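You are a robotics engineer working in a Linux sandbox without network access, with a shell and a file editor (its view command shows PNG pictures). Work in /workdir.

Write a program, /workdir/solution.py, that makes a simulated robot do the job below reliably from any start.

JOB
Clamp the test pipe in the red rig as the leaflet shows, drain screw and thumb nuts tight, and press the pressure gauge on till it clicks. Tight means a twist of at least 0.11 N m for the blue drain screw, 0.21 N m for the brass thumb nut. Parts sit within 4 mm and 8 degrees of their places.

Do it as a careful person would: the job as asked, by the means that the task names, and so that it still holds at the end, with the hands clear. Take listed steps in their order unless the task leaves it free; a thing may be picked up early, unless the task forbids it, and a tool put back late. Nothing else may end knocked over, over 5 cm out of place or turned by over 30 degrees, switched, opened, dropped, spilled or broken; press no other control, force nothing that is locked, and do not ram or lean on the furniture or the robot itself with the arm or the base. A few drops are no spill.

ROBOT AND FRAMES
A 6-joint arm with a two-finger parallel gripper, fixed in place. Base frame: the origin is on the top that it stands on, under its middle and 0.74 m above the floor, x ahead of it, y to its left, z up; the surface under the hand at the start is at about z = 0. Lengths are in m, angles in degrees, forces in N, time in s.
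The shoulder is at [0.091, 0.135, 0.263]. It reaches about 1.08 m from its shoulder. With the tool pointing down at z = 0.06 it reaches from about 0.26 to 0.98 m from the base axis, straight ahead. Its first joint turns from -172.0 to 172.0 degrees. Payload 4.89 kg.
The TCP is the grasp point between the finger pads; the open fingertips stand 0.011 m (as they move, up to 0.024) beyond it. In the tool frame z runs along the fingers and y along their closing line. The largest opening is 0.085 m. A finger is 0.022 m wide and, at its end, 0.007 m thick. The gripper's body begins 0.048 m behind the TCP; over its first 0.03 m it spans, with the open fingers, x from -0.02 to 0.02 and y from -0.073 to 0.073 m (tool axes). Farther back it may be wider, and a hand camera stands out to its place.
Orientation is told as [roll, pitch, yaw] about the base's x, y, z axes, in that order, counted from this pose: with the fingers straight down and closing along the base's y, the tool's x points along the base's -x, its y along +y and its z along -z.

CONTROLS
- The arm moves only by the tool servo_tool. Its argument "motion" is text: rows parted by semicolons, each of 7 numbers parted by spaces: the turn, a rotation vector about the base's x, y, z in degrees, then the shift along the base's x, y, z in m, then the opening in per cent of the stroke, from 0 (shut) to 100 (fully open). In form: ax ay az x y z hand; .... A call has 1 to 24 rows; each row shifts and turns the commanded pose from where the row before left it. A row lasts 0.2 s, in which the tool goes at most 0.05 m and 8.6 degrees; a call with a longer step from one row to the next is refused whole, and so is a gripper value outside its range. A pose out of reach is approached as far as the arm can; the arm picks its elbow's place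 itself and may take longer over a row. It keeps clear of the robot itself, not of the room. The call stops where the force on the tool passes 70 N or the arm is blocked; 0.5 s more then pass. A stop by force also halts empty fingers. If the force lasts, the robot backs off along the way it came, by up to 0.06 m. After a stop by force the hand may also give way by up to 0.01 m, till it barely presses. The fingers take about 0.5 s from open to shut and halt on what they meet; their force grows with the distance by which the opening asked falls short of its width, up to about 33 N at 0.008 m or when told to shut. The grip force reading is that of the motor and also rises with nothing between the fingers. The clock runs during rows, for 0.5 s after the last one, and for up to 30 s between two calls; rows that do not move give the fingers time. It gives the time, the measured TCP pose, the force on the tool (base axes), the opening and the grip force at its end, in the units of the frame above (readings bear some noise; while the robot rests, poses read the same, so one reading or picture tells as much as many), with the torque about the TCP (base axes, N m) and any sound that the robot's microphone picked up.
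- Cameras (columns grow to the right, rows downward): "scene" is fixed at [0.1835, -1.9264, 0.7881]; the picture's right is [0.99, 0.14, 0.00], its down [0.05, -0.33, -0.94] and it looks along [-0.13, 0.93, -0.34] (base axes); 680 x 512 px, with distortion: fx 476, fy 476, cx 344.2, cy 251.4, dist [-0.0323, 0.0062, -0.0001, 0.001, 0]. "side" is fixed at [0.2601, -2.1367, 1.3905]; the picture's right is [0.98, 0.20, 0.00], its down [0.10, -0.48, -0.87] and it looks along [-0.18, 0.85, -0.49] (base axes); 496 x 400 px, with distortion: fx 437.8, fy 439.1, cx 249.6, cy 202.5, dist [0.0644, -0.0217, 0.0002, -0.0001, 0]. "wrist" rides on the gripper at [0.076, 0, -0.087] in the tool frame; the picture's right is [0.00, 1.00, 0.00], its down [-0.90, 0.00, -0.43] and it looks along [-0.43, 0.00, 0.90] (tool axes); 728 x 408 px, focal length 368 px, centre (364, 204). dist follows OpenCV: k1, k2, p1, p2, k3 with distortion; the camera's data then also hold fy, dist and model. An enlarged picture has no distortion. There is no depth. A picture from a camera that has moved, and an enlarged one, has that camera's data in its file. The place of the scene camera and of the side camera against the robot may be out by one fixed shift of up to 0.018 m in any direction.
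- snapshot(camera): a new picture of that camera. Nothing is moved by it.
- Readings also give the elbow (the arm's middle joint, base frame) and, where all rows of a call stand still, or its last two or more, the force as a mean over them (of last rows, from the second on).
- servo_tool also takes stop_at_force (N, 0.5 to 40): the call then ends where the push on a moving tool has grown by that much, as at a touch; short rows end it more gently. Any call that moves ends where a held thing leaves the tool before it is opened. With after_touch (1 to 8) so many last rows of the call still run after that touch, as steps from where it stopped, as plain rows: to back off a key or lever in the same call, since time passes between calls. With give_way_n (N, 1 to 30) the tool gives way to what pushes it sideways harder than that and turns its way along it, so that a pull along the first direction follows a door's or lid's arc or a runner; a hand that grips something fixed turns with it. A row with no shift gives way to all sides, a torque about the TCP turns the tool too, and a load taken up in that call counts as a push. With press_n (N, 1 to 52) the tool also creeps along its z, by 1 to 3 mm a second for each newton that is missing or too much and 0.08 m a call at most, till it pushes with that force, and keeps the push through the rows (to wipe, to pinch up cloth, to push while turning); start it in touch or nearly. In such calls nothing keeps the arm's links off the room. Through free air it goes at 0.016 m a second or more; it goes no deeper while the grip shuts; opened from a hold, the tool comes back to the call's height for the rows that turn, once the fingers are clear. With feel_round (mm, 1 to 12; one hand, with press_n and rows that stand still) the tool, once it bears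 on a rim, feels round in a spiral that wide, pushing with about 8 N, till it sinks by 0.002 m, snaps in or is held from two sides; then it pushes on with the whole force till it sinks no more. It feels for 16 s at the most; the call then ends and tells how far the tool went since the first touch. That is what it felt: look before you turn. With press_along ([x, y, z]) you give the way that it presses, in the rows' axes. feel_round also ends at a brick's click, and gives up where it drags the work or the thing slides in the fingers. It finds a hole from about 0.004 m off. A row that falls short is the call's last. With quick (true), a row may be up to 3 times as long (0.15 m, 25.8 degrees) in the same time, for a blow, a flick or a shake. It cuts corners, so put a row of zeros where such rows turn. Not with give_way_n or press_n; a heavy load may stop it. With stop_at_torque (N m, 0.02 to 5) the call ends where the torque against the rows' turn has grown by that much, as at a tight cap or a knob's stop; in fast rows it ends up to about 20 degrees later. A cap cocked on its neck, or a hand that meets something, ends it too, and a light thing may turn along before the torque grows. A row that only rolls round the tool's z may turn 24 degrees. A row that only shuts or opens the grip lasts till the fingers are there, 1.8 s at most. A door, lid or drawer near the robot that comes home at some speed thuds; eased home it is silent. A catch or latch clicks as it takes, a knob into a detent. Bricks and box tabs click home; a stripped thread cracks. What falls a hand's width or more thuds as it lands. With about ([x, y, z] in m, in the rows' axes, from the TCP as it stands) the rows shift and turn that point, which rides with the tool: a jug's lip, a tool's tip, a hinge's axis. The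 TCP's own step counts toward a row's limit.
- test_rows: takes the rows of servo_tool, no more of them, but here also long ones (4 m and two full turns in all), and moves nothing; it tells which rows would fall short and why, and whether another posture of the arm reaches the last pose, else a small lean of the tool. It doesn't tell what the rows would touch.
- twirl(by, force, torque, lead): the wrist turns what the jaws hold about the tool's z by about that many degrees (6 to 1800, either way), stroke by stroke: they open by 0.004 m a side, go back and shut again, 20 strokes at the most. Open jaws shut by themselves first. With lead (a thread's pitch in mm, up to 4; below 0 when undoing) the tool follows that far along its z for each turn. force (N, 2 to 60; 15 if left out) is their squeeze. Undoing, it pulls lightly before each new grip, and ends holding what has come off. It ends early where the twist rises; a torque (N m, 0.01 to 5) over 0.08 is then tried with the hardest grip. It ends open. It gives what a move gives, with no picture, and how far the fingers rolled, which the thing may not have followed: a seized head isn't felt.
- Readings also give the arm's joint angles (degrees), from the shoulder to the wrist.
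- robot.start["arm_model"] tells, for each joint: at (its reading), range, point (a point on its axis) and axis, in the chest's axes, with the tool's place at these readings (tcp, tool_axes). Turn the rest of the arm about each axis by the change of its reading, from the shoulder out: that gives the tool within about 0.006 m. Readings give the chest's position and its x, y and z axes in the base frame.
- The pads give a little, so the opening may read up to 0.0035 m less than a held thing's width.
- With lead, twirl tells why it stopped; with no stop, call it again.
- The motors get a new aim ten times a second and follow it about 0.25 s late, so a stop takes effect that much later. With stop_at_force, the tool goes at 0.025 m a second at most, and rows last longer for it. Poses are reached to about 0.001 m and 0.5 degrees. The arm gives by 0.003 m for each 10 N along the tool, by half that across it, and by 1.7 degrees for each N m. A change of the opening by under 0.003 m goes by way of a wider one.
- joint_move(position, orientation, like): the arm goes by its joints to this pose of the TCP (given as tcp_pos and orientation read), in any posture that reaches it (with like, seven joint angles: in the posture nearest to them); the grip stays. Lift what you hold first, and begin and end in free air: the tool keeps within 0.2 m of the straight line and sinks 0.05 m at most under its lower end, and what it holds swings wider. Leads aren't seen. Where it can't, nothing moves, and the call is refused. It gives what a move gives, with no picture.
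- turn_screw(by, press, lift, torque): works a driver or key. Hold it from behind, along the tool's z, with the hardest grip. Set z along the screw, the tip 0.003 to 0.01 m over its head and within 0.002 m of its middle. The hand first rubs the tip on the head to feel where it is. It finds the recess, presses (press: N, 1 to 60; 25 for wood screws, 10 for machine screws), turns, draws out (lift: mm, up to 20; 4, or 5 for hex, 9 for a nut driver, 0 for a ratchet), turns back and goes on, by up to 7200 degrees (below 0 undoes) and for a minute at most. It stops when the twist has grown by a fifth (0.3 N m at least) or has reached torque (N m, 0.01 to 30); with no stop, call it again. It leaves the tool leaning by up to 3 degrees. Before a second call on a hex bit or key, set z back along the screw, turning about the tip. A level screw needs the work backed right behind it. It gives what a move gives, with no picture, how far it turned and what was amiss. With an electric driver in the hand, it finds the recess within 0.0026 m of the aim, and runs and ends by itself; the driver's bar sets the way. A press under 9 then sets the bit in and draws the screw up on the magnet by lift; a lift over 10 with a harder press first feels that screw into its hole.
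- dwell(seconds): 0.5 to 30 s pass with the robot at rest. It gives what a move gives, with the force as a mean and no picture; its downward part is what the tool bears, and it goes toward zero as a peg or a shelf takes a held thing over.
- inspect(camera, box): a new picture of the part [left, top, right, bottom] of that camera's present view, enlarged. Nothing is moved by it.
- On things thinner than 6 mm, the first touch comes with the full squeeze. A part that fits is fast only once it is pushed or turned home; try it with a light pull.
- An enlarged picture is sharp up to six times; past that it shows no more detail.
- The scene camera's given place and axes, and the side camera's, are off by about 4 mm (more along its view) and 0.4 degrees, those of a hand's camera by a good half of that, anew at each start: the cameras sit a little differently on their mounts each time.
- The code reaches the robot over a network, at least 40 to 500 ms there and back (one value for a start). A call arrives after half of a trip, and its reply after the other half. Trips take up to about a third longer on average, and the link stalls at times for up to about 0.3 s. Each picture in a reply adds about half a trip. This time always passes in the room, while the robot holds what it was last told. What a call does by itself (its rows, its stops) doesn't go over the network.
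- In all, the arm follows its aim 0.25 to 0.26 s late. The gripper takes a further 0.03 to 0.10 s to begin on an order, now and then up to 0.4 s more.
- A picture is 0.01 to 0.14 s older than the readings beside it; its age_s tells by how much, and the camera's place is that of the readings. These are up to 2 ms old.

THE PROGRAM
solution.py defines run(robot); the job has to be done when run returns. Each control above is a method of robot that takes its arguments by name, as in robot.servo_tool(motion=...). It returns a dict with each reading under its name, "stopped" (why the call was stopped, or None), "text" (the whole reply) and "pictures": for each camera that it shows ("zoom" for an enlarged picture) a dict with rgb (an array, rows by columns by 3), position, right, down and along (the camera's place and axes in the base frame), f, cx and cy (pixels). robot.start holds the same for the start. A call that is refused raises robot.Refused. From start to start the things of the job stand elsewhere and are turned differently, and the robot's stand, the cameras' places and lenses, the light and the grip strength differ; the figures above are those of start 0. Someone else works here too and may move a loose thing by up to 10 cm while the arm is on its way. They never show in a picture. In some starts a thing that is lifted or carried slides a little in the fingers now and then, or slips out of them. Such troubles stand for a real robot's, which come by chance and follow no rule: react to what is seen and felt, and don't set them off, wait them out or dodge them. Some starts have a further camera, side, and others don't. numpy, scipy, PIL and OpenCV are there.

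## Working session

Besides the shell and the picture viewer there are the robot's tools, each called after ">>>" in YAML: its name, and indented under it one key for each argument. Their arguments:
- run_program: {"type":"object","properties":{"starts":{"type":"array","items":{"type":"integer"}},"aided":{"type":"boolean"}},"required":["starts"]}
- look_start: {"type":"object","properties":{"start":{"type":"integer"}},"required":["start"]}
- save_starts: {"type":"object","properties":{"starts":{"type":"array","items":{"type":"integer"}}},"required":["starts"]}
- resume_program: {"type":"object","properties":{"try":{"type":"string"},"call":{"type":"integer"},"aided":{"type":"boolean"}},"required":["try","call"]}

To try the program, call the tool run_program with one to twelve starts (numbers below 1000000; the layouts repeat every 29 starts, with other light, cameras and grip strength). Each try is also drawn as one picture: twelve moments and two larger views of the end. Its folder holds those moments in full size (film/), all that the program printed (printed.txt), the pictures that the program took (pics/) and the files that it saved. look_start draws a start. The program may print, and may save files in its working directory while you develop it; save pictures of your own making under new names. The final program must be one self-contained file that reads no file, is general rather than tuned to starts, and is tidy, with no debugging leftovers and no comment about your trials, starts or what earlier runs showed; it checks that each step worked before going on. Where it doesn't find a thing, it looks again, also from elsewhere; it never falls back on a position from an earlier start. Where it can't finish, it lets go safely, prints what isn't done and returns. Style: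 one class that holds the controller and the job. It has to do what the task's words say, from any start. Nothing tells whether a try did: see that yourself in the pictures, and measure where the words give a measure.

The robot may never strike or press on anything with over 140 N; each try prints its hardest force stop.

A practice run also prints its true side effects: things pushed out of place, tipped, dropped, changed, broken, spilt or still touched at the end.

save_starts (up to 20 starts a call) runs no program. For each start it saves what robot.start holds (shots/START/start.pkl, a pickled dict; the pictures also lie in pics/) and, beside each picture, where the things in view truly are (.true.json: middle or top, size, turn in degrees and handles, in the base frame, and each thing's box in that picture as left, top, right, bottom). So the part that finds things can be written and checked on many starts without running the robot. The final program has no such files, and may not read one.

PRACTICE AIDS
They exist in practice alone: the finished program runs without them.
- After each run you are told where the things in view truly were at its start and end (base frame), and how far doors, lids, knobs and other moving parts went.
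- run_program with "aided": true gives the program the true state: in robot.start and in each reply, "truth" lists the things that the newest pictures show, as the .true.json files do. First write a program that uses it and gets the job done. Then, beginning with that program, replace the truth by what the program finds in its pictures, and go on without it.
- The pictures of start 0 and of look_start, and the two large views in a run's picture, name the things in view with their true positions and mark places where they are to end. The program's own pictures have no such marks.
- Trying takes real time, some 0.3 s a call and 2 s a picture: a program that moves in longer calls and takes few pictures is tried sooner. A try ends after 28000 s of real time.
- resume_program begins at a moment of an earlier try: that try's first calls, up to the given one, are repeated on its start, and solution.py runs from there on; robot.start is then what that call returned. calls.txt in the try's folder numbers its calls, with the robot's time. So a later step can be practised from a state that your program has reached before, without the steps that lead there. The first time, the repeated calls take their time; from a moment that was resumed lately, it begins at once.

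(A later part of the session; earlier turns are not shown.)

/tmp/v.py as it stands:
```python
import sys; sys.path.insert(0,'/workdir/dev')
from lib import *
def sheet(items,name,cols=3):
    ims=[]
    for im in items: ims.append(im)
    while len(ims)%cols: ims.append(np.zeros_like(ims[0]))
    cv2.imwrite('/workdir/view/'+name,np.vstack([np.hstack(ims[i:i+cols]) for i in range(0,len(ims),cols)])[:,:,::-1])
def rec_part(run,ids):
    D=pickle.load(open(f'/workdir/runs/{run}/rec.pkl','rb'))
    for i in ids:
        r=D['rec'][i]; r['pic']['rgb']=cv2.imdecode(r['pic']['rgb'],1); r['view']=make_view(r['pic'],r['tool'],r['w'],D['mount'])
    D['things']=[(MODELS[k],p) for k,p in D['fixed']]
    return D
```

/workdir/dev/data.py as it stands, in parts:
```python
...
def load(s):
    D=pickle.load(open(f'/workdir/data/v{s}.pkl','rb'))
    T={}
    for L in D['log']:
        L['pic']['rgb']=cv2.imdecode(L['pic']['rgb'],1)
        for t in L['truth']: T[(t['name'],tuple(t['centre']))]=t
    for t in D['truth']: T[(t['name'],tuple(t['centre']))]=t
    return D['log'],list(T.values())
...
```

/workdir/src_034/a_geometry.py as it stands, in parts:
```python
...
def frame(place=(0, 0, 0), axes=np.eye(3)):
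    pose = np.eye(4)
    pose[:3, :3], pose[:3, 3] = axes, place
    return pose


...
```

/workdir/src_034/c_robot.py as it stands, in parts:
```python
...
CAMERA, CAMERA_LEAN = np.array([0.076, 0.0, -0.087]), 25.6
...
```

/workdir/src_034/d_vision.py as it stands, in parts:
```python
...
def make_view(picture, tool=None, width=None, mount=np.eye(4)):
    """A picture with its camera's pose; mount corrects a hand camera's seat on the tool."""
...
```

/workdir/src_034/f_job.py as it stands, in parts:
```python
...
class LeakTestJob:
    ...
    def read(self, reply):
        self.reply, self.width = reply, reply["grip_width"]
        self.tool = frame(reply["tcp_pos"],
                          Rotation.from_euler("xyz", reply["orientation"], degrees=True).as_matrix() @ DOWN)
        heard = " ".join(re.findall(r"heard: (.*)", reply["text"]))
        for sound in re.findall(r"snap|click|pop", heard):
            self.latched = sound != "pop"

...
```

```bash
cd /workdir; cat src/e_search.py; cat src/b_models.py
```

```text
def shows_table(views, points):
    """Which points of the table some picture shows bare."""
    bare = np.zeros(points.shape[:-1], bool)
    for view in views:
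        pixels = project(view, points)
        bare |= in_picture(view, pixels) & lookup(colours(view)["table"], pixels)
    return bare


def find_leaflet(views, rig):
    """The leaflet stands behind the rig, with bare table before its foot and beside its ends."""
    cell, corner = 0.004, np.array([-0.6, 0.0])
    xs, ys = np.meshgrid(corner[0] + cell * np.arange(300), corner[1] + cell * np.arange(150))
    bare = shows_table(views, carry(rig, np.dstack([xs, ys, 0 * xs])))
    marks = [(x, y, sign) for x in np.linspace(-0.2, 0.2, 11)
             for y, sign in ((-0.102, 1), (-0.091, -1), (-0.06, -1))]
    marks += [(side * x, y, sign) for side in (-1, 1) for y in (-0.09, -0.082, -0.074)
              for x, sign in ((0.219, 1), (0.204, -1))]
    marks = np.array(marks)
    places = np.mgrid[-0.24:0.24:0.005, 0.2:0.46:cell].reshape(2, -1).T
    best = (-np.inf, None)
    for yaw in range(-30, 31, 2):
        spots = places[:, None] + marks[:, :2] @ turn(Z, yaw)[:2, :2].T
        score = lookup(bare, (spots - corner) / cell) @ marks[:, 2]
        if score.max() > best[0]:
            best = (score.max(), rig @ frame((*places[score.argmax()], 0), turn(Z, yaw)))
    return best[1]


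def edge_field(view):
    """For each of eight directions, how clear an edge lies near each pixel."""
    if not hasattr(view, "field"):
        gx, gy = (cv2.Sobel(view.image, cv2.CV_32F, *d, scale=0.125) for d in ((1, 0), (0, 1)))
        xx, yy, xy = (gx * gx).sum(axis=2), (gy * gy).sum(axis=2), (gx * gy).sum(axis=2)
        way, size = 0.5 * np.arctan2(2 * xy, xx - yy), np.sqrt(xx + yy)
        clear = np.clip((size - 2) / (size + 4), 0, 1)
        spread = max(1, round(0.002 * view.focal / view.pose[2, 3]))
        near = cv2.getStructuringElement(cv2.MORPH_ELLIPSE, (2 * spread + 1,) * 2)
        view.field = np.dstack([cv2.dilate(clear * np.cos(way - np.float32(k * np.pi / 8)) ** 8, near)
                                .astype(np.float16) for k in range(8)])
    return view.field


def rest_poses(kind, tilt, level):
    """The poses of a part that lies at that tilt on that level, turned every way that matters."""
    yaws = dict(bar=range(0, 180, 5), gauge=range(0, 180, 12)).get(kind, [0])
    tipped = turn(X if kind == "gauge" else Y, tilt)
    return [resting(PARTS[kind], turn(Z, yaw) @ tipped, level)
            for yaw in (range(0, 360, 12) if tilt % 180 else yaws)]


def tint(view, kind, pose, shifts):
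    """For each shift of the pose, how well the picture shows the part's colours there."""
    def share(colour, points):
        return lookup(colours(view)[colour], project(view, carry(pose, points) + shifts[:, None])).mean(axis=1)

    shares = share(PARTS[kind].colour, PARTS[kind].skin)
    if kind in BRASS_END and not upright(pose):
        shares *= share("shaded_brass", np.outer(np.linspace(*BRASS_END[kind], 6), Z))
    return shares


def likeness(view, kind, pose):
    """From 0 to 1, how well the picture shows that part in that pose."""
    model, masks = PARTS[kind], colours(view)
    lines = outlines(view, model, pose)
    if lines.share < 0.5 or not lines.rim.any():
        return 0.0
    around = project(view, (lines.points + 0.003 * lines.normals)[lines.rim])
    apart = 1 - lookup(masks[model.colour], around).mean() / 2 - lookup(~masks["table"], around).mean() / 4
    return support(view, model, pose) * tint(view, kind, pose, np.zeros((1, 3)))[0] * apart * lines.share ** 0.5


def fit_lying(view, kind, pose):
    """Fit a part that rests on something to one picture. The bar may have an end propped up."""
    if kind != "bar":
        return fit([view], PARTS[kind], pose, (0.01, 0.01, 0.0002, 0.1, 0.1, 10), (0.003, 0.002, 0.001))
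    tries = []
    for tilt in (0, -7, 7, -14, 14):
        rest = resting(PARTS[kind], turn(Z, heading(pose)) @ turn(Y, tilt))
        top = carry(rest, 0.012 * Z)
        middle = on_level(view, project(view, carry(pose, [0.012 * Z])), top[2])[0]
        tries.append(fit([view], PARTS[kind], shifted(rest, middle - top), (0.01, 0.01, 0.006, 6, 6, 8),
                         (0.006, 0.004, 0.002, 0.001)))
    return max(tries, key=lambda p: support(view, PARTS[kind], p))


def sweep(view, kind, pixels, rest):
    """Slide a part, resting so, over these pixels: its best places with their scores."""
    model = PARTS[kind]
    skin = carry(rest, model.skin).mean(axis=0)
    shifts = on_level(view, pixels, skin[2]) - skin
    colour = tint(view, kind, rest, shifts)
    shifts, colour = shifts[colour > 0.6], colour[colour > 0.6]
    if not len(shifts):
        return []
    middle = shifts.mean(axis=0)
    lines = outlines(view, model, shifted(rest, middle))
    points, normals = (a[lines.rim | lines.mouth] for a in (lines.points, lines.normals))
    if len(points) < 10:
        return []
    across = normals @ view.pose[:3, :2]
    way = np.rint(np.arctan2(across[:, 1], across[:, 0]) * 8 / np.pi).astype(int) % 8
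    edges = lookup(edge_field(view), project(view, points - middle + shifts[:, None]), way)
    score, best = colour * edges.mean(axis=1), []
    while len(best) < 3 and score.max() > 0.22:
        i = score.argmax()
        best.append(SimpleNamespace(score=score[i], pose=shifted(rest, shifts[i])))
        score = score * (np.linalg.norm(shifts - shifts[i], axis=1) > 0.015)
    return best


def same_place(kind, a, b, apart=0.02):
    """Whether two poses put a part of that kind in about the same place."""
    middle = frame(PARTS[kind].corners.mean(axis=0))
    return gap(a @ middle, b @ middle) < apart


def strongest(kind, finds, apart, rivals=1):
    """The finds in the order of their scores, with so many at most in one place."""
    kept = []
    for find in sorted(finds, key=lambda f: -f.score):
        if sum(same_place(kind, k.pose, find.pose, apart) for k in kept) < rivals:
            kept.append(find)
    return kept


def find_in(view, kind, tilt, level, fixed):
    """Where one picture may show such a part, lying at that tilt on the table or on the rig."""
    model, rests, masks = PARTS[kind], rest_poses(kind, tilt, level), colours(view)
    size = view.focal / view.pose[2, 3]
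    top = np.zeros(view.image.shape[:2], np.uint8)
    green = cv2.morphologyEx(masks["table"].astype(np.uint8), cv2.MORPH_OPEN, np.ones((9, 9)))
    if green.any():
        cv2.fillConvexPoly(top, cv2.convexHull(cv2.findNonZero(green)), 1)
    mask = masks[model.colour] & (cv2.dilate(top, np.ones((9, 9))) > 0) & ~silhouette(view, view.screens, 1)
    if level:
        mask &= silhouette(view, [thing for thing in fixed if thing[0] is not LEAFLET], round(0.03 * size))
    pixels = np.argwhere(mask & silhouette(view, fixed))[:, ::-1]
    height = carry(rests[0], model.skin)[:, 2].max()
    mask[tuple(pixels[screened(view, on_level(view, pixels, height), fixed)].T[::-1])] = False
    patches = cv2.morphologyEx(mask.astype(np.uint8), cv2.MORPH_OPEN, np.ones((2, 2)))
    patches = cv2.morphologyEx(patches, cv2.MORPH_CLOSE, np.ones((round(0.02 * size) | 1,) * 2))
    count, labels = cv2.connectedComponents(patches)
    stride, finds = max(1, round(0.0025 * size)), []
    for label in range(1, count):
        pixels = np.argwhere(labels[::stride, ::stride] == label)[:, ::-1] * stride
        for rest in rests if len(pixels) > 8 else ():
            finds += sweep(view, kind, pixels, rest)
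    finds = strongest(kind, finds, 0.03 if kind == "bar" else 0.015, 2)[:4 if kind == "bar" else 14]
    for find in finds:
        find.pose = fit_lying(view, kind, find.pose)
        find.score = likeness(view, kind, find.pose)
    return strongest(kind, [find for find in finds if find.score > 0.25], 0.015)


def weigh(views, kind, pose, fixed):
    """Fit a part to all pictures that ought to show it, lying flat or propped up, and score it."""
    model, finds = PARTS[kind], []
    views = [view for view in views if outlines(view, model, pose, fixed).share > 0.8]
    for sink, tip, weight in ((0.0002, 0.1, 1.0), (0.005, 6, 1.0 if kind == "bar" else 0.85)):
        fitted = fit(views, model, pose, (0.01, 0.01, sink, tip, tip, 10), (0.005, 0.003, 0.002, 0.001), fixed)
        fitted = shifted(fitted, Z * max(0.0, -lowest(model, fitted)))
        score = weight * sum(likeness(view, kind, fitted) for view in views) / (len(views) + 0.6)
        finds.append(SimpleNamespace(kind=kind, pose=fitted, score=score, views=views))
    return max(finds, key=lambda find: find.score)


def parts_in(views, kind, fixed, fallen):
    """The loose parts of a kind, each with the poses that it may have, the likeliest first."""
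    finds, levels = [], [0, PLATE] + [BAR_TOP for model, _ in fixed if model is PARTS["bar"]]
    for tilt, level in product((0, *FALLEN[kind]), levels) if fallen else [(0, 0)]:
        seen = [find for view in views for find in find_in(view, kind, tilt, level, fixed)]
        finds += strongest(kind, [weigh(views, kind, find.pose, fixed)
                                  for find in strongest(kind, seen, 0.015, 2)], 0.015)
    parts = [part for part in strongest(kind, finds, 0.02) if part.score > (0.37 if kind == "washer" else 0.25)
             and not any(model is PARTS[kind] and same_place(kind, pose, part.pose) for model, pose in fixed)]
    for part in parts:
        rivals = [find for find in finds if same_place(kind, find.pose, part.pose) and find.score > part.score / 2]
        part.poses = [find.pose for find in strongest(kind, rivals, 1, 4)]
        part.searched, part.faced = fallen, False
    return parts


def dial_marks(view, pose, side):
    """How much dark print that flat face of the gauge bears: the dial has some, the back none."""
    u, v = np.mgrid[-0.018:0.018:49j, -0.018:0.018:49j]
    pixels = project(view, carry(pose, np.dstack([u, 0 * u + 0.0115 * side, DIAL + v])))
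    face = cv2.remap(view.image.mean(axis=2), pixels.astype(np.float32), None, cv2.INTER_LINEAR)
    marks = cv2.morphologyEx(face, cv2.MORPH_BLACKHAT, np.ones((7, 7)))
    return marks[np.hypot(u, v) < 0.018].mean() / np.median(face)
# ---------------------------------------------------------------- the things of the job
# The rig's origin is on the table under its ring; x runs through the studs, -y is its front.

PLATE, STUD, STUD_TOP, BOSS, BOSS_TOP = 0.0157, 0.058, 0.1491, -0.070, 0.030
BAR_TOP, DIAL = 0.124, 0.0515
RIG = solid([box((-0.0895, 0.0895), (-0.0873, 0.0475), (0, PLATE)),
             cylinder(0.0337, PLATE, 0.021), cylinder(0.0096, PLATE, BOSS_TOP, y=BOSS),
             cylinder(0.004, PLATE, STUD_TOP, x=-STUD), cylinder(0.004, PLATE, STUD_TOP, x=STUD)],
            [bore(0.0297, 0.021), bore(0.0055, BOSS_TOP, y=BOSS)])
LEAFLET = solid([prism([(-0.0965, 0), (0.0965, 0), (0.06, 0.265)], -0.21, 0.21, step=0.015,
                       pose=frame(axes=np.column_stack([Y, Z, X])))])

# A part's origin is the middle of its underside. skin: points that show its colour.
PARTS = {
    "screw": solid([cylinder(0.0035, 0, 0.012), cylinder(0.0062, 0.012, 0.0195),
                    cylinder(0.0117, 0.0195, 0.032)],
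                   colour="blue", skin=circle(0.0095, 0.026)),
    "seal": solid([cylinder(0.0277, 0, 0.008), cylinder(0.0203, 0.008, 0.0192)],
                  colour="dark", skin=circle(0.012, 0.019)),
    "pipe": solid([cylinder(0.0239, 0, 0.08)], [through(0.021, 0.08)],
                  colour="black", skin=np.vstack([circle(0.014, 0.078), circle(0.014, 0.05)])),
    "plug": solid([cylinder(0.0205, 0, 0.012), cylinder(0.0277, 0.012, 0.02),
                   cylinder(0.009, 0.02, 0.0365), cylinder(0.005, 0.0365, 0.051)],
                  colour="orange", skin=circle(0.021, 0.018)),
    "bar": solid([top_edges_only(box((-0.075, 0.075), (-0.02, 0.02), (0, 0.012)))],
                 [bore(0.01, 0.012), bore(0.005, 0.012, -STUD), bore(0.005, 0.012, STUD)],
                 colour="metal", skin=np.array([(x, y, 0.012) for y in (-0.013, 0.013)
                                                for x in np.linspace(-0.065, 0.065, 8)])),
    "washer": solid([cylinder(0.011, 0, 0.008)], [through(0.0054, 0.008)],
                    colour="grey", skin=circle(0.008, 0.007)),
    "nut": solid([cylinder(0.009, 0, 0.005), cylinder(0.0146, 0.005, 0.0158)],
                 [through(0.0045, 0.0158)], colour="brass", skin=circle(0.01, 0.0158)),
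    "gauge": solid([cylinder(0.01, 0, 0.026),
                    cylinder(0.025, -0.0105, 0.0105, pose=frame((0, 0, DIAL), turn(X, 90)))],
                   colour="steel", skin=np.array([(x, y, 0.073) for y in (-0.006, 0.006)
                                                  for x in (-0.01, -0.003, 0.003, 0.01)])),
}
# The heights between which a part's axis is of brass: that shows which way it lies.
BRASS_END = {"screw": (0.003, 0.014), "plug": (0.028, 0.046), "gauge": (0.003, 0.018)}

# The tilts at which a part may lie after a fall, and the tilt from which it still rights itself.
FALLEN = {"screw": (66, 90, 105, 180), "seal": (180,), "pipe": (90,), "plug": (90, 126),
          "bar": (), "washer": (90,), "nut": (90, 180), "gauge": (90,)}
RIGHTS_ITSELF = {"seal": 70, "pipe": 20, "plug": 45, "washer": 60, "nut": 70}

# The pads' gap, the height of the grip's middle, how deep that lies in the pads, the height
# that the pads stay above, and the directions from which the part can be gripped so. A part is
# fitted in its first grip; one that has fallen over is taken by its last.
ALL_ROUND = range(0, 360, 10)
GRIPS = {"screw": [(0.0246, 0.0255, 0.007, 0.002, ALL_ROUND)],
         "seal": [(0.041, 0.015, 0.0055, 0.0095, ALL_ROUND), (0.056, 0.004, 0.007, 0.001, ALL_ROUND)],
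         "pipe": [(0.0486, 0.060, 0.012, 0.002, ALL_ROUND)],
         "plug": [(0.0178, 0.030, 0.008, 0.022, ALL_ROUND), (0.056, 0.016, 0.009, 0.002, ALL_ROUND)],
         "bar": [(0.040, 0.007, 0.005, 0.002, (0, 180))],
         "washer": [(0.021, 0.0055, 0.004, 0.0015, ALL_ROUND)],
         "nut": [(0.030, 0.011, 0.007, 0.002, ALL_ROUND)],
         "gauge": [(0.024, DIAL, 0.012, 0.002, (0, 180)), (0.050, DIAL, 0.010, 0.002, (90, 270))]}

# The leaflet's steps: the part, its place on the rig, the heights of its underside where it
# begins to enter and where it slides no farther, and the headings that it may have.
STEPS = [SimpleNamespace(kind=kind, place=np.array(place), entry=entry, stop=stop, yaws=yaws)
         for kind, place, entry, stop, yaws in [
             ("screw", (0, BOSS, 0.019), BOSS_TOP, 0.0265, ALL_ROUND),
             ("seal", (0, 0, 0.016), 0.021, 0.016, ALL_ROUND),
             ("pipe", (0, 0, 0.024), 0.036, 0.024, ALL_ROUND),
             ("plug", (0, 0, 0.092), 0.104, 0.092, ALL_ROUND),
             ("bar", (0, 0, 0.112), 0.150, 0.112, (0, 180)),
             ("washer", (-STUD, 0, 0.124), 0.150, 0.124, ALL_ROUND),
             ("washer", (STUD, 0, 0.124), 0.150, 0.124, ALL_ROUND),
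             ("nut", (-STUD, 0, 0.132), 0.150, 0.139, ALL_ROUND),
             ("nut", (STUD, 0, 0.132), 0.150, 0.139, ALL_ROUND),
             ("gauge", (0, 0, 0.129), 0.144, 0.129, (0,))]]
# From this far over its seat, a part is guided so well that it slides down by itself.
SLIDES_DOWN = {"bar": 0.014, "washer": 0.016}
PRESS_AT = {"bar": (-0.068, -0.035, 0.035, 0.068)}
RESTS_ON = {"pipe": "seal", "plug": "pipe", "gauge": "plug"}
# The twists (N m) that count as tight, and those that are aimed at.
TIGHT, TWISTS = {"screw": 0.11, "nut": 0.21}, {"screw": 0.16, "nut": 0.25}
PITCH, FREE_TURNS = 0.00125, 3.6
```

```bash
cd /workdir; cat src/d_vision.py; cat runs/034_start111/printed.txt; ls runs/034_start111; cat dev/lib.py; cat src/z_dev.py
```

```text
# ---------------------------------------------------------------- pictures

TABLE_GREEN = np.array([95.5, 116.0, 98.0])


def make_view(picture, tool=None, width=None, mount=np.eye(4)):
    """A picture with its camera's pose; mount corrects a hand camera's seat on the tool."""
    axes = Rotation.from_matrix(np.array([picture[k] for k in ("right", "down", "along")]).T)
    told = frame(picture["position"], axes.as_matrix())
    view = SimpleNamespace(image=cv2.GaussianBlur(picture["rgb"].astype(np.float32), (0, 0), 0.7),
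                           focal=picture["f"], centre=np.array([picture["cx"], picture["cy"]]) - 0.5,
                           told=told, pose=told, tool=tool, screens=[])
    if tool is not None:
        view.screens.append((fingers(width), tool))
        remount(view, mount)
    return view


def remount(view, mount):
    view.pose = view.tool @ mount @ np.linalg.inv(view.tool) @ view.told


def project(view, points):
    local = (points - view.pose[:3, 3]) @ view.pose[:3, :3]
    return view.centre + view.focal * local[..., :2] / np.maximum(local[..., 2:], 0.005)


def rays(view, pixels):
    flat = (np.asarray(pixels, float) - view.centre) / view.focal
    return np.column_stack([flat, np.ones(len(flat))]) @ view.pose[:3, :3].T


def on_level(view, pixels, z):
    """Where the pixels' lines of sight meet a level plane."""
    ways, eye = rays(view, pixels), view.pose[:3, 3]
    return eye + ways * (z - eye[2]) / np.minimum(ways[:, 2:], -1e-3)


def in_picture(view, pixels, margin=2):
    size = np.array(view.image.shape[1::-1])
    return ((pixels >= margin) & (pixels < size - 1 - margin)).all(axis=-1)


def lookup(layer, pixels, *more):
    u, v = np.moveaxis(np.rint(pixels).astype(int), -1, 0)
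    return layer[(v.clip(0, layer.shape[0] - 1), u.clip(0, layer.shape[1] - 1), *more)]


def silhouette(view, things, grow=0):
    mask = np.zeros(view.image.shape[:2], np.uint8)
    for model, pose in things:
        for block in model.blocks:
            pixels = project(view, carry(pose, block.corners)).clip(-2e4, 2e4)
            cv2.fillConvexPoly(mask, cv2.convexHull(np.rint(pixels).astype(np.int32)), 1)
    return cv2.dilate(mask, np.ones((2 * grow + 1,) * 2, np.uint8)) > 0


def redness(image):
    r, g, b = np.moveaxis(image, 2, 0)
    return (r > 1.55 * g) & (r > 1.55 * b) & (g - b < 0.13 * r) & (r > 40)


def colours(view):
    """Masks of the colours in a picture, with the table's green as the standard of the light."""
    if not hasattr(view, "masks"):
        r, g, b = np.moveaxis(view.image, 2, 0)
        green = (g > 1.08 * r) & (g > 1.04 * b) & (g > 35)
        light = np.median(view.image[green], axis=0) if green.mean() > 0.02 else TABLE_GREEN
        r, g, b = np.moveaxis(view.image * (TABLE_GREEN / light).astype(np.float32) + 1, 2, 0)
        r, b = r / g, b / g
        table = (r < 0.91) & (b < 0.93) & (b > 0.65) & (r > 0.6) & (g > 24)
        plain = ~table & (np.abs(r - 1) < 0.14 + 4 / g) & (np.abs(b - 1) < 0.16 + 4 / g)
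        glare = (view.image.max(axis=2) > 248) & (view.image.min(axis=2) > 190)
        brass = ((r > 0.92) & (r < 1.55) & (b < 0.75) & (g > 40)) | ((g > 205) & (r < 1.3)) | glare
        view.masks = dict(
            table=table, brass=brass, shaded_brass=brass | ((r > 0.92) & (r < 2.1) & (b < 0.35)),
            blue=(b > 1.25) & (r < 0.9) & (g > 30), orange=(r > 1.55) & (b < 0.76) & (g > 35),
            black=(g < 24) | ((g < 70) & (r > 0.97) & (b > 0.85)), dark=plain & (g > 24) & (g < 90),
            grey=plain & (g < 165), steel=(plain & (g > 45)) | glare,
            metal=(plain & (g > 70) & (b > 0.925 * r)) | glare)
    return view.masks


def screened(view, points, screens):
    """Which points lie behind the fingers or behind those other things."""
    behind = np.zeros(len(points), bool)
    for screen, where in [*view.screens, *screens]:
        back = np.linalg.inv(where)
        behind |= pierced(screen, carry(back, view.pose[:3, 3]), carry(back, points), inset=0.0)
    return behind


def outlines(view, model, pose, screens=()):
    """The model's edges that the camera can see: points, their normals and which are its rim."""
    back = np.linalg.inv(pose)
    eye, edges = carry(back, view.pose[:3, 3]), model.edges
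    one, other = (((eye - edges[:, :3]) * edges[:, k:k + 3]).sum(axis=1) > 0 for k in (6, 9))
    edges = edges[np.where(edges[:, 12] > 0, one ^ other, one | other)]
    edges = edges[~pierced(model, eye, edges[:, :3])]
    normals = unit(np.cross(edges[:, 3:6], edges[:, :3] - eye))
    normals *= np.where((normals * (edges[:, 6:9] + edges[:, 9:12])).sum(axis=1) < 0, -1, 1)[:, None]
    rim = ~pierced(model, eye, edges[:, :3] + 0.0005 * normals, reach=np.inf)
    mouth = (edges[:, 6:9] == edges[:, 9:12]).all(axis=1)
    points, normals = carry(pose, edges[:, :3]), normals @ pose[:3, :3].T
    seen = in_picture(view, project(view, points)) & ~screened(view, points, screens)
    share = seen[rim | mouth].mean() if (rim | mouth).any() else 0.0
    return SimpleNamespace(points=points[seen], normals=normals[seen], rim=rim[seen],
                           mouth=mouth[seen], share=share)


def edge_gaps(view, lines, reach):
    """How far, in m along the normals, the picture's edges lie from the model's; nan for none."""
    sight = lines.points - view.pose[:3, 3]
    across = lines.normals @ view.pose[:3, :2]
    scale = view.focal / (sight @ view.pose[:3, 2] * np.linalg.norm(across, axis=1))
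    across = unit(across)
    span = max(2.0, reach * np.median(scale))
    steps = np.arange(-np.ceil(span) - 2, np.ceil(span) + 2.1, 0.5)
    spots = project(view, lines.points)[:, None] + steps[:, None] * across[:, None]
    beside = 1.5 * across[:, None, ::-1] * (1, -1)
    left, middle, right = (cv2.remap(view.image, (spots + k * beside).astype(np.float32), None,
                                     cv2.INTER_CUBIC, borderMode=cv2.BORDER_REPLICATE)
                           for k in (-1, 0, 1))
    profile = (left + middle + right) / 3
    slope = np.linalg.norm(profile[:, 2:] - profile[:, :-2], axis=2)
    slant = np.linalg.norm(left - right, axis=2)[:, 2:-2] / 3
    before, here, after = slope[:, :-2], slope[:, 1:-1], slope[:, 2:]
    peak = (here >= before) & (here > after) & (here > 4) & (slant < 0.6 * here)
    best = (np.sqrt(here) * peak * np.exp(-(steps[2:-2] / span) ** 2)).argmax(axis=1)
    before, here, after, peak = (a[np.arange(len(best)), best] for a in (before, here, after, peak))
    found = steps[2:-2][best] + 0.25 * (before - after) / np.minimum(before - 2 * here + after, -1e-6)
    return np.where(peak, found / scale, np.nan), scale


def fit(views, model, pose, slack, reaches, screens=(), mount=None):
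    """Move a model until its edges lie on those of the pictures.

    slack tells how far it may shift (m) and turn (degrees) along and about the base's axes. With
    a mount, the camera's seat on the tool is fitted as well, in place.
    """
    slack = np.concatenate([slack[:3], np.radians(slack[3:]), [0.005] * 3 + [0.01] * 3])
    moved = np.zeros(12)
    for reach in reaches:
        rows, gaps, noise = [], [], []
        for view in views:
            lines = outlines(view, model, pose, screens)
            if not len(lines.points):
                continue
            off, scale = edge_gaps(view, lines, reach)
            at, n, axes = lines.points, lines.normals, view.tool[:3, :3]
            seat = np.hstack([n @ axes, np.cross(at - view.tool[:3, 3], n) @ axes])
            good = np.isfinite(off)
            rows.append(np.hstack([n, np.cross(at - pose[:3, 3], n), -seat * (mount is not None)])[good])
            gaps.append(off[good])
            noise.append(np.maximum(0.4 / scale, 0.0002)[good] * np.where(lines.rim | lines.mouth, 1, 2)[good])
        if sum(map(len, gaps)) < 8:
            break
        rows, gaps, noise = np.vstack(rows), np.concatenate(gaps), np.concatenate(noise)
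        step = np.zeros(12)
        for loose in (0.8, 0.5, 0.3, 0.2, 0.15):
            weight = 1 / (1 + ((gaps - rows @ step) / np.maximum(loose * reach, noise)) ** 2) ** 2
            weighted = rows.T * weight / (3 * noise) ** 2
            step = np.linalg.solve(weighted @ rows + np.diag(slack ** -2.0),
                                   weighted @ gaps - moved / slack ** 2)
        moved += step
        pose = frame(pose[:3, 3] + step[:3], Rotation.from_rotvec(step[3:6]).as_matrix() @ pose[:3, :3])
        if mount is not None:
            mount[:] = frame(step[6:9], Rotation.from_rotvec(step[9:]).as_matrix()) @ mount
            for view in views:
                remount(view, mount)
    return pose


def support(view, model, pose, screens=()):
    """The share of the model's rim and holes, as far as in sight, that has an edge on it."""
    lines = outlines(view, model, pose, screens)
    telling = lines.rim | lines.mouth
    if telling.sum() < 8:
        return 0.0
    off, scale = edge_gaps(view, lines, 0.001)
    return (np.abs(np.nan_to_num(off, nan=1)) < np.maximum(1 / scale, 0.0007))[telling].mean()


def red_plates(view):
    """Rough poses of the red patches that have about the size of the rig's plate, best first."""
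    red = cv2.morphologyEx(redness(view.image).astype(np.uint8), cv2.MORPH_CLOSE, np.ones((3, 3)))
    found = []
    for contour in cv2.findContours(red, cv2.RETR_EXTERNAL, cv2.CHAIN_APPROX_NONE)[0]:
        rim = on_level(view, cv2.convexHull(contour)[:, 0], PLATE)[:, :2].astype(np.float32)
        middle, sides, yaw = cv2.minAreaRect(rim)
        misfit = abs(cv2.contourArea(rim) / 0.0245 - 1)
        if misfit < 0.6 and 0.25 < np.hypot(*middle) < 1.05:
            found.append((misfit, frame((*middle, 0), turn(Z, yaw + 90 * (sides[0] < sides[1])))))
    return [pose for _, pose in sorted(found, key=lambda f: f[0])]


def find_rig(view):
    """The rig's pose in a picture from above, or None."""
    tries = [fit([view], RIG, plate @ frame(axes=turn(Z, yaw)) @ frame((0, 0.02, 0)),
                 (0.02, 0.02, 0.005, 0.3, 0.3, 10), (0.008, 0.005, 0.003, 0.002))
             for plate in red_plates(view) for yaw in (0, 180)]
    best = max(tries, key=lambda pose: support(view, RIG, pose), default=None)
    return best if best is not None and support(view, RIG, best) > 0.6 else None


screw: tight at 0.18 N m
nut: tight at 0.26 and 0.50 N m
Trying again, as the gauge has left the fingers.
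Trying again, as no gauge is to be found within reach.
Trying again, as no gauge is to be found within reach.
Trying again, as no gauge is to be found within reach.
Stopped, as the gauge has left the fingers. Not done: gauge.
calls.txt
film
film.png
pics
printed.txt
solution.py
import sys,glob,time; sys.path.insert(0,'/workdir/dev')
from data import *
for f in sorted(glob.glob('/workdir/src/[a-f]_*.py')): exec(compile(open(f).read(),f,'exec'))
np.set_printoptions(precision=4,suppress=True,linewidth=170)
def draw(view,things,img=None,k=1):
    im=view.image.clip(0,255).astype('u1') if img is None else img
    im=cv2.resize(im,None,fx=k,fy=k,interpolation=cv2.INTER_CUBIC) if k!=1 else im.copy()
    for m,p in things:
        L=outlines(view,m,p)
        for u,r in zip(project(view,L.points),L.rim|L.mouth):
            cv2.circle(im,tuple(np.rint((u+0.5)*k-0.5).astype(int)),0 if k==1 else 1,(255,0,255) if r else (0,255,255),-1)
    return im
def views_of(log,mount=np.eye(4)): return [make_view(L['pic'],frame(L['p'],L['R']),L['w'],mount) for L in log]
KIND={'blue drain screw':'screw','black seal':'seal','test pipe':'pipe','orange plug':'plug','clamp bar':'bar','black washer':'washer','brass thumb nut':'nut','pressure gauge':'gauge','leaflet':'leaflet'}
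def true_pose(t):
    return frame((*t['centre'][:2],t['centre'][2]-t['size'][2]/2 if t['foot_top_z'][0]>0.001 or t['tilt']>1 else 0),turn(Z,t['yaw']))
def yaw_of(p): return np.degrees(np.arctan2(p[1,0],p[0,0]))
MODELS=dict(PARTS,rig=RIG,leaflet=LEAFLET)
def record(run):
    D=pickle.load(open(f'/workdir/runs/{run}/rec.pkl','rb'))
    for r in D['rec']:
        r['pic']['rgb']=cv2.imdecode(r['pic']['rgb'],1); r['view']=make_view(r['pic'],r['tool'],r['w'],D['mount'])
    D['things']=[(MODELS[k],p) for k,p in D['fixed']]
    return D
def job_at(D,i):
    r=D['rec'][i]; job=LeakTestJob(SimpleNamespace(start=pickle.load(open('/workdir/shots/0/start.pkl','rb'))))
    job.tool=r['tool']; job.rig=D['rig']; job.mount=D['mount']; job.fixed=D['things'][:max(2,r['nfixed'])]
    job.loose=[SimpleNamespace(kind=k,pose=p,faced=True,score=1,views=[]) for k,p in r['loose']]
    job.note_bare_table([q['view'] for q in D['rec'][:i+1] if q['tag'] not in('measure_hold','sits','sight')]); return job
def mapimg(H,c,half=0.25):
    u,v=np.rint(cells(np.array(c))).astype(int); n=int(half/CELL)
    return cv2.applyColorMap((np.sqrt(H[max(0,v-n):v+n,max(0,u-n):u+n].clip(0,0.3)/0.3)*255).astype('u1'),cv2.COLORMAP_TURBO)[::-1,:,::-1]


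# ================================================================ development hooks
import pickle, time, traceback, re
np.set_printoptions(precision=4, suppress=True, linewidth=200)
LOG = open("log.txt", "w"); REC = []; T0 = time.process_time()
def dlog(*a): print(*a, file=LOG, flush=True)
def mm(v): return "(" + " ".join("%.1f" % (1e3 * x) for x in v) + ")"
NAMES = {'blue drain screw':'screw','black seal':'seal','test pipe':'pipe','orange plug':'plug','clamp bar':'bar','black washer':'washer','brass thumb nut':'nut','pressure gauge':'gauge','leaflet':'leaflet'}
def tell(x):
    if isinstance(x, np.ndarray): return mm(x[:3, 3]) + "y%.0f t%.1f" % (heading(x), angle(x[:3, 2], Z)) if x.shape == (4, 4) else mm(x) if x.shape == (3,) else "arr"
    if isinstance(x, SimpleNamespace): return "{" + " ".join(k + "=" + tell(v) for k, v in vars(x).items() if k in ("kind", "pose", "score", "cost", "faced", "width") and not hasattr(x, "image")) + "}"
    if isinstance(x, float): return "%.3f" % x
    if isinstance(x, (list, dict, range)): return "[%d]" % len(x)
    return str(x)
class Spy:
    def __init__(s, robot): s.r = robot; s.n = 0; s.start = robot.start; s.Refused = robot.Refused; s.truth = None; s.job = None
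    def __getattr__(s, name):
        def call(**k):
            s.n += 1
            if s.job and (s.job.reply["t"] > 1900 or s.n > 1500): raise SystemError("dev limit")
            try: d = getattr(s.r, name)(**k)
            except Exception as e: dlog("    #%d REFUSED" % s.n, name, e, k); raise
            opts = {a: b for a, b in k.items() if a != "motion"}
            if name in ("snapshot", "inspect"): s.truth = d.get("truth"); s.pic = list(d["pictures"].values())[0]
            elif name == "test_rows":
                if "would fall short" in d or s.n < 12: dlog("    #%d test" % s.n, d["text"][:300].replace("\n", " "))
            else:
                extra = [l[:260] for l in d["text"].split("\n") if l and not re.match(r"(t|tcp_pos|orientation|force|mean force|wrist_torque|grip_width|gripper_force|joint angles|elbow|chest \w+|stops so far|truth|joints allow[^:]*):", l)]
                h = s.job.held if s.job else None; u = ""
                if h: u = "u%.1f" % (1e3 * (frame(d["tcp_pos"], Rotation.from_euler("xyz", d["orientation"], degrees=True).as_matrix() @ DOWN) @ np.linalg.inv(h.hold.pose))[2, 3])
                dlog("    #%d t%.0f %s%s" % (s.n, d["t"], name[:5], k["motion"].count(";") + 1 if "motion" in k else ""), opts or "", mm(d["tcp_pos"]), u, "o", d["orientation"], "j", d["joint angles"][-1], "F", d.get("mean force", d["force"]), "T", d["wrist_torque"], "w%.1f g%.0f" % (1e3 * d["grip_width"], d["gripper_force"]), *extra)
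            return d
        return call
DEPTH = [0]
def traced(name):
    plain = getattr(LeakTestJob, name)
    def hooked(self, *a, **k):
        dlog("." * DEPTH[0] + name, *map(tell, a)); DEPTH[0] += 1
        try: out = plain(self, *a, **k)
        except Exception as e: dlog("." * DEPTH[0] + "!!", name, repr(e)); raise
        finally: DEPTH[0] -= 1
        more = ""
        if name in ("confirm", "face_gauge"): more = tell(a[0])
        if name == "measure_hold": more = "in tool %s tilt %.1f was %s" % (mm(np.linalg.inv(self.held.hold.pose)[:3, 3]), np.degrees(np.arcsin(self.held.hold.pose[2, 0])), mm(np.linalg.inv(REC[-1]["held"][1])[:3, 3])) + " base " + tell(self.tool @ np.linalg.inv(self.held.hold.pose))
        if name == "approach": more = "NONE" if out is None else "direct" if out.seat is not None else "aside"
        if name == "sight" and out is None: more = "NONE"
        if name == "survey": more = "\n".join("      " + tell(p) for p in self.loose)
        if name == "look_round": more = " ".join(tell(p) + str([round(angle(q[:3, 2], Z)) for q in p.poses]) for p in self.loose if p.kind == a[0])
        if name == "survey": more += "\n rig " + tell(self.rig) + " leaflet " + tell(self.fixed[1][1]) + " mount " + mm(self.mount[:3, 3])
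        if name in ("confirm", "measure_hold", "sight", "look_round") and self.robot.truth:
            kind = self.held.kind if name == "measure_hold" else a[0] if name in ("look_round", "sight") else a[0].kind
            more += " TRUE " + str([(mm(np.array(t["centre"]) - [0, 0, t["size"][2] / 2 * (t["tilt"] < 30)]), t["yaw"], t["tilt"]) for t in self.robot.truth if NAMES.get(t["name"]) == kind])
        if out is not None or more: dlog("." * DEPTH[0] + "=>", name, tell(out), more, "cpu%.0f" % (time.process_time() - T0))
        return out
    setattr(LeakTestJob, name, hooked)
for _n in "survey look_round back_off confirm face_gauge approach drag_out grip lift regain measure_hold set_aside fetch feed start_thread run_down is_fast tighten press_on sight fit_part twist let_go".split():
    if hasattr(LeakTestJob, _n): traced(_n)
_look = LeakTestJob.look
def _looked(self, *a, **k):
    view = _look(self, *a, **k); P = self.robot.pic; import sys
    REC.append(dict(tag=sys._getframe(1).f_code.co_name, pic=dict(P, rgb=cv2.imencode(".png", P["rgb"])[1]), tool=self.tool, w=self.width, truth=self.robot.truth, call=self.robot.n,
                    held=self.held and (self.held.kind, self.held.hold.pose.copy()), nfixed=len(self.fixed), loose=[(p.kind, p.pose.copy()) for p in self.loose], kind=getattr(self, "dev_kind", None)))
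    dlog("    #%d look %d %s" % (self.robot.n, len(REC) - 1, REC[-1]["tag"])); return view
LeakTestJob.look = _looked
def run(robot):
    spy = Spy(robot); job = spy.job = LeakTestJob(spy)
    try: (LeakTestJob.run if MODE == "job" else globals()[MODE + "_test"])(job)
    except Exception: print(traceback.format_exc())
    names = {id(m): k for k, m in dict(PARTS, rig=RIG, leaflet=LEAFLET).items()}
    pickle.dump(dict(rec=REC, mount=job.mount, rig=job.rig, fixed=[(names.get(id(m)), p) for m, p in job.fixed], truth=robot.start.get("truth")), open("rec.pkl", "wb"))
    print("calls", spy.n, "pictures", len(REC), "t", job.reply["t"], "cpu %.0f" % (time.process_time() - T0), "MB", __import__("resource").getrusage(0).ru_maxrss >> 10)

MODE = "job"
RNG = np.random.default_rng()
def let_fall(self):
    kind = self.held.kind; dlog("DROP", kind)
    self.rise(0.09)
    to = unit((self.rig[:3, 3] - self.tool[:3, 3]) * (1, 1, 0))
    tip = RNG.uniform(0, 15) if kind not in ("screw", "pipe") else RNG.uniform(10, 40)
    for _ in range(30):
        goal = frame(self.tool[:3, 3] + Z * RNG.uniform(0, 0.09) + to * RNG.uniform(-0.02, 0.03), turn(turn(Z, RNG.uniform(0, 360)) @ X, tip) @ self.tool[:3, :3])
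        if self.can_pass(goal): self.move(goal); break
    self.held = None; self.opening = min(self.width + 0.02, STROKE)
    self.send([np.r_[0, 0, 0, to * 0.025]] * 2); self.lost_at[kind] = self.tool[:3, 3]
def drop_test(self):
    self.survey()
    for kind, how in [("bar", "drag"), ("pipe", "drop"), ("screw", "drop"), ("screw", "drag"), ("washer", "drag"), ("gauge", "drop"), ("bar", "drop")]:
        self.dev_kind = kind; step = [s for s in STEPS if s.kind == kind][0]
        seats = [frame(carry(self.rig, step.place), self.rig[:3, :3] @ turn(Z, yaw)) for yaw in step.yaws]
        dlog("CASE", kind, how)
        try:
            if how == "drop":
                self.fetch(kind, seats, 0); let_fall(self)
                if kind == "pipe": self.drag_out(self.find(kind))
            else:
                self.drag_out(self.find(kind))
            self.fetch(kind, seats, 0); dlog("RECOVERED", kind); self.set_aside()
        except RuntimeError as e:
            dlog("FAILED", kind, e); print("FAILED", kind, e)
            self.held = None; self.set_fingers(STROKE); self.rise(0.05)
def seat_test(self):
    plain = LeakTestJob.measure_hold; done = set()
    def hooked(self):
        plain(self); import sys
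        hold = self.held.hold
        if hold.seat is not None and (self.held.kind, len(self.fixed)) not in done and RNG.random() < 0.8:
            done.add((self.held.kind, len(self.fixed))); dlog("DROP", self.held.kind)
            goal = hold.seat @ hold.pose
            self.move(frame(np.r_[goal[:2, 3] + RNG.normal(0, 0.001, 2), self.tool[2, 3] - RNG.uniform(0, 0.016)], goal[:3, :3]))
            self.send([np.r_[STILL, hold.width + 0.012], np.r_[STILL, hold.width + 0.012], np.r_[0, 0, 0, 0, 0, 0.03, hold.width + 0.012]])
            self.send([STILL] * 4)
    LeakTestJob.measure_hold = hooked
    self.run()
MODE = "job"
```

```bash
cd /workdir; sed -n 375,470p runs/034_start111/calls.txt | cut -c1-160; ls runs/034_start111/pics | grep wrist.png | wc -l
```

```text
375 724.5 s test_rows
376 727.1 s servo_tool
377 727.2 s snapshot
378 729.1 s test_rows
379 733.3 s servo_tool
380 733.5 s snapshot
381 733.9 s test_rows
382 737.7 s servo_tool
383 737.8 s snapshot
384 740.1 s test_rows
385 745.5 s servo_tool
386 746.9 s servo_tool
387 747.0 s snapshot
388 747.5 s test_rows
389 750.9 s servo_tool
390 751.0 s snapshot
391 752.3 s test_rows
392 755.2 s servo_tool
393 755.4 s snapshot
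394 755.8 s test_rows
395 757.9 s servo_tool
396 758.0 s snapshot
397 759.5 s test_rows
398 765.0 s servo_tool
399 766.2 s servo_tool
400 766.3 s snapshot
401 766.8 s test_rows
402 769.4 s servo_tool
403 769.6 s snapshot
404 775.5 s test_rows
405 778.6 s servo_tool
406 778.7 s snapshot
407 779.1 s test_rows
408 782.0 s servo_tool
409 782.1 s snapshot
410 784.1 s test_rows
411 789.2 s servo_tool
412 789.3 s snapshot
413 801.0 s test_rows
414 801.2 s test_rows
415 801.5 s test_rows
416 805.3 s servo_tool
417 805.5 s snapshot
418 806.0 s test_rows
419 809.3 s servo_tool
420 809.4 s snapshot
421 809.9 s test_rows
422 812.3 s servo_tool
423 812.4 s snapshot
424 818.0 s test_rows
425 822.9 s servo_tool
426 823.0 s snapshot
427 823.4 s test_rows
428 827.2 s servo_tool
429 827.3 s snapshot
430 829.3 s test_rows
431 833.1 s servo_tool
432 833.2 s snapshot
433 833.7 s test_rows
434 837.9 s servo_tool
435 838.0 s snapshot
436 839.9 s test_rows
437 845.4 s servo_tool
438 845.5 s snapshot
439 846.0 s test_rows
440 851.0 s servo_tool
441 851.2 s snapshot
442 852.5 s test_rows
443 855.2 s servo_tool
444 855.3 s snapshot
445 855.7 s test_rows
446 858.4 s servo_tool
447 858.5 s snapshot
448 865.5 s test_rows
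449 868.5 s servo_tool
450 868.6 s snapshot
451 869.0 s test_rows
452 871.7 s servo_tool
453 871.8 s snapshot
454 873.8 s test_rows
455 878.1 s servo_tool
456 878.2 s snapshot
457 878.7 s test_rows
458 882.5 s servo_tool
459 882.8 s snapshot
460 885.2 s test_rows
461 890.7 s servo_tool
462 892.1 s servo_tool
463 892.2 s snapshot
464 892.6 s test_rows
465 896.1 s servo_tool
466 896.2 s snapshot
467 897.8 s test_rows
468 903.2 s servo_tool
469 906.1 s servo_tool
470 906.2 s snapshot
484
```

```bash
cd /workdir; export OMP_NUM_THREADS=1 OPENBLAS_NUM_THREADS=1; cat > /tmp/u.py <<'E'
exec(open('/tmp/v.py').read())
import json,os,re
def upic(run,n,mount=np.eye(4)):
    j=json.load(open(f'/workdir/runs/{run}/pics/{n:03d}_wrist.json')); j['rgb']=cv2.imread(f'/workdir/runs/{run}/pics/{n:03d}_wrist.png')[:,:,::-1].copy()
    A=np.array([j[k] for k in('right','down','along')]).T; Rt=A@np.array([[0,1,0],[-0.9018,0,-0.4321],[-0.4321,0,0.9018]]); 
    tool=frame(np.array(j['position'])-Rt@CAMERA,Rotation.from_matrix(Rt).as_matrix()); return j,make_view(j,tool,0.085,mount)
def unums(run): return sorted(int(f.split('_')[0]) for f in os.listdir(f'/workdir/runs/{run}/pics') if f.endswith('wrist.png'))
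def lab(im,t):
    im=im.copy(); cv2.putText(im,str(t),(5,25),0,0.8,(255,255,0),2); return im
E
python -c "
exec(open('/tmp/u.py').read())
r='034_start111'; N=[n for n in unums(r) if n>=380]; print(N)
sheet([lab(cv2.resize(upic(r,n)[0]['rgb'],None,fx=0.6,fy=0.6),n) for n in N[:24]],'s.png',4)
"
```

```text
[382, 385, 396, 399, 402, 405, 408, 411, 415, 418, 421, 424, 427, 430, 435, 438, 441, 444, 448, 451, 454, 457, 461, 466, 469, 472, 475, 478, 482, 485, 488, 491, 494, 497, 500, 503, 507, 510, 514, 517, 521, 525, 528, 531, 535, 538, 541, 544, 547, 550, 553, 556, 559, 563, 566, 569, 572, 576, 579, 582, 585, 589, 592, 596, 599, 602, 605, 608, 611, 614, 617, 620, 624, 627, 630, 633, 636, 639, 642, 645, 648, 651, 655, 659, 662, 665, 669, 672, 675, 678, 682, 685, 688, 691, 695, 698, 701, 704, 707, 710, 713, 716, 719, 722, 725, 729, 732, 735, 739, 742, 746, 750, 753, 756, 759, 762, 766, 769, 772, 775, 778, 781, 784, 787, 790, 793, 796, 800, 803, 807, 810, 814, 817, 820, 823, 826, 829, 832, 835, 838, 841, 844, 848, 851, 854, 857, 860, 863, 866, 869, 872, 875, 879, 882, 885, 888, 893, 896, 899, 902, 905, 908, 911, 914, 917, 920, 923, 926, 929, 932, 936, 939, 942, 945, 948, 951, 954, 958, 961, 964, 967, 971, 974, 977, 980, 984, 988, 991, 994, 997, 1000, 1003, 1006, 1009, 1012, 1015, 1018, 1021, 1024, 1027, 1030, 1033, 1036, 1041, 1044, 1047, 1050, 1054, 1057, 1060, 1063, 1066, 1069, 1072, 1075, 1078, 1081, 1084, 1087, 1091, 1094, 1097, 1100, 1103, 1106, 1109, 1112, 1115, 1119, 1122, 1125, 1128, 1132, 1135, 1138, 1141, 1144, 1148, 1151, 1154, 1157, 1160, 1163, 1166, 1169, 1172, 1175, 1178, 1181, 1184, 1187, 1190, 1193, 1197, 1200, 1203, 1206, 1211, 1214, 1217, 1220, 1224, 1227, 1230, 1233, 1236, 1239, 1242, 1245, 1248, 1251, 1254, 1257, 1260, 1263, 1266, 1269, 1273, 1276, 1280, 1283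, 1286, 1289, 1293, 1296, 1299, 1302, 1305, 1308, 1311, 1314, 1317, 1320, 1323, 1326, 1329, 1332, 1336, 1339, 1342, 1345, 1348, 1351, 1354, 1358, 1361, 1364, 1367, 1371, 1374, 1377, 1380, 1383, 1386, 1389, 1392, 1395, 1398, 1401, 1405, 1408, 1411, 1414, 1417, 1420, 1423, 1426, 1429, 1432, 1436, 1439, 1442, 1445, 1449, 1452, 1455, 1458, 1462, 1465, 1468, 1471, 1474, 1477, 1481, 1484, 1487, 1490, 1493, 1496, 1499, 1502, 1511, 1519, 1523, 1526, 1529, 1532, 1535, 1538, 1541, 1544, 1547, 1550, 1553, 1556, 1559, 1562, 1567, 1571, 1574, 1582, 1590, 1594, 1597, 1600, 1603, 1606, 1609, 1612, 1615, 1618, 1621, 1624, 1627, 1630, 1633, 1637, 1640, 1643, 1651, 1660, 1664, 1667, 1670, 1673, 1676, 1679, 1682, 1685, 1688, 1691, 1694, 1697, 1700, 1703, 1707, 1711, 1714, 1722, 1730, 1734, 1737, 1740, 1743, 1746, 1749, 1753, 1756, 1759, 1762, 1765, 1768, 1771, 1774, 1778, 1781, 1784, 1792, 1800, 1804, 1807, 1810, 1813, 1816, 1819, 1822, 1825, 1828, 1831, 1834, 1837, 1840, 1843, 1848, 1852, 1855]
```

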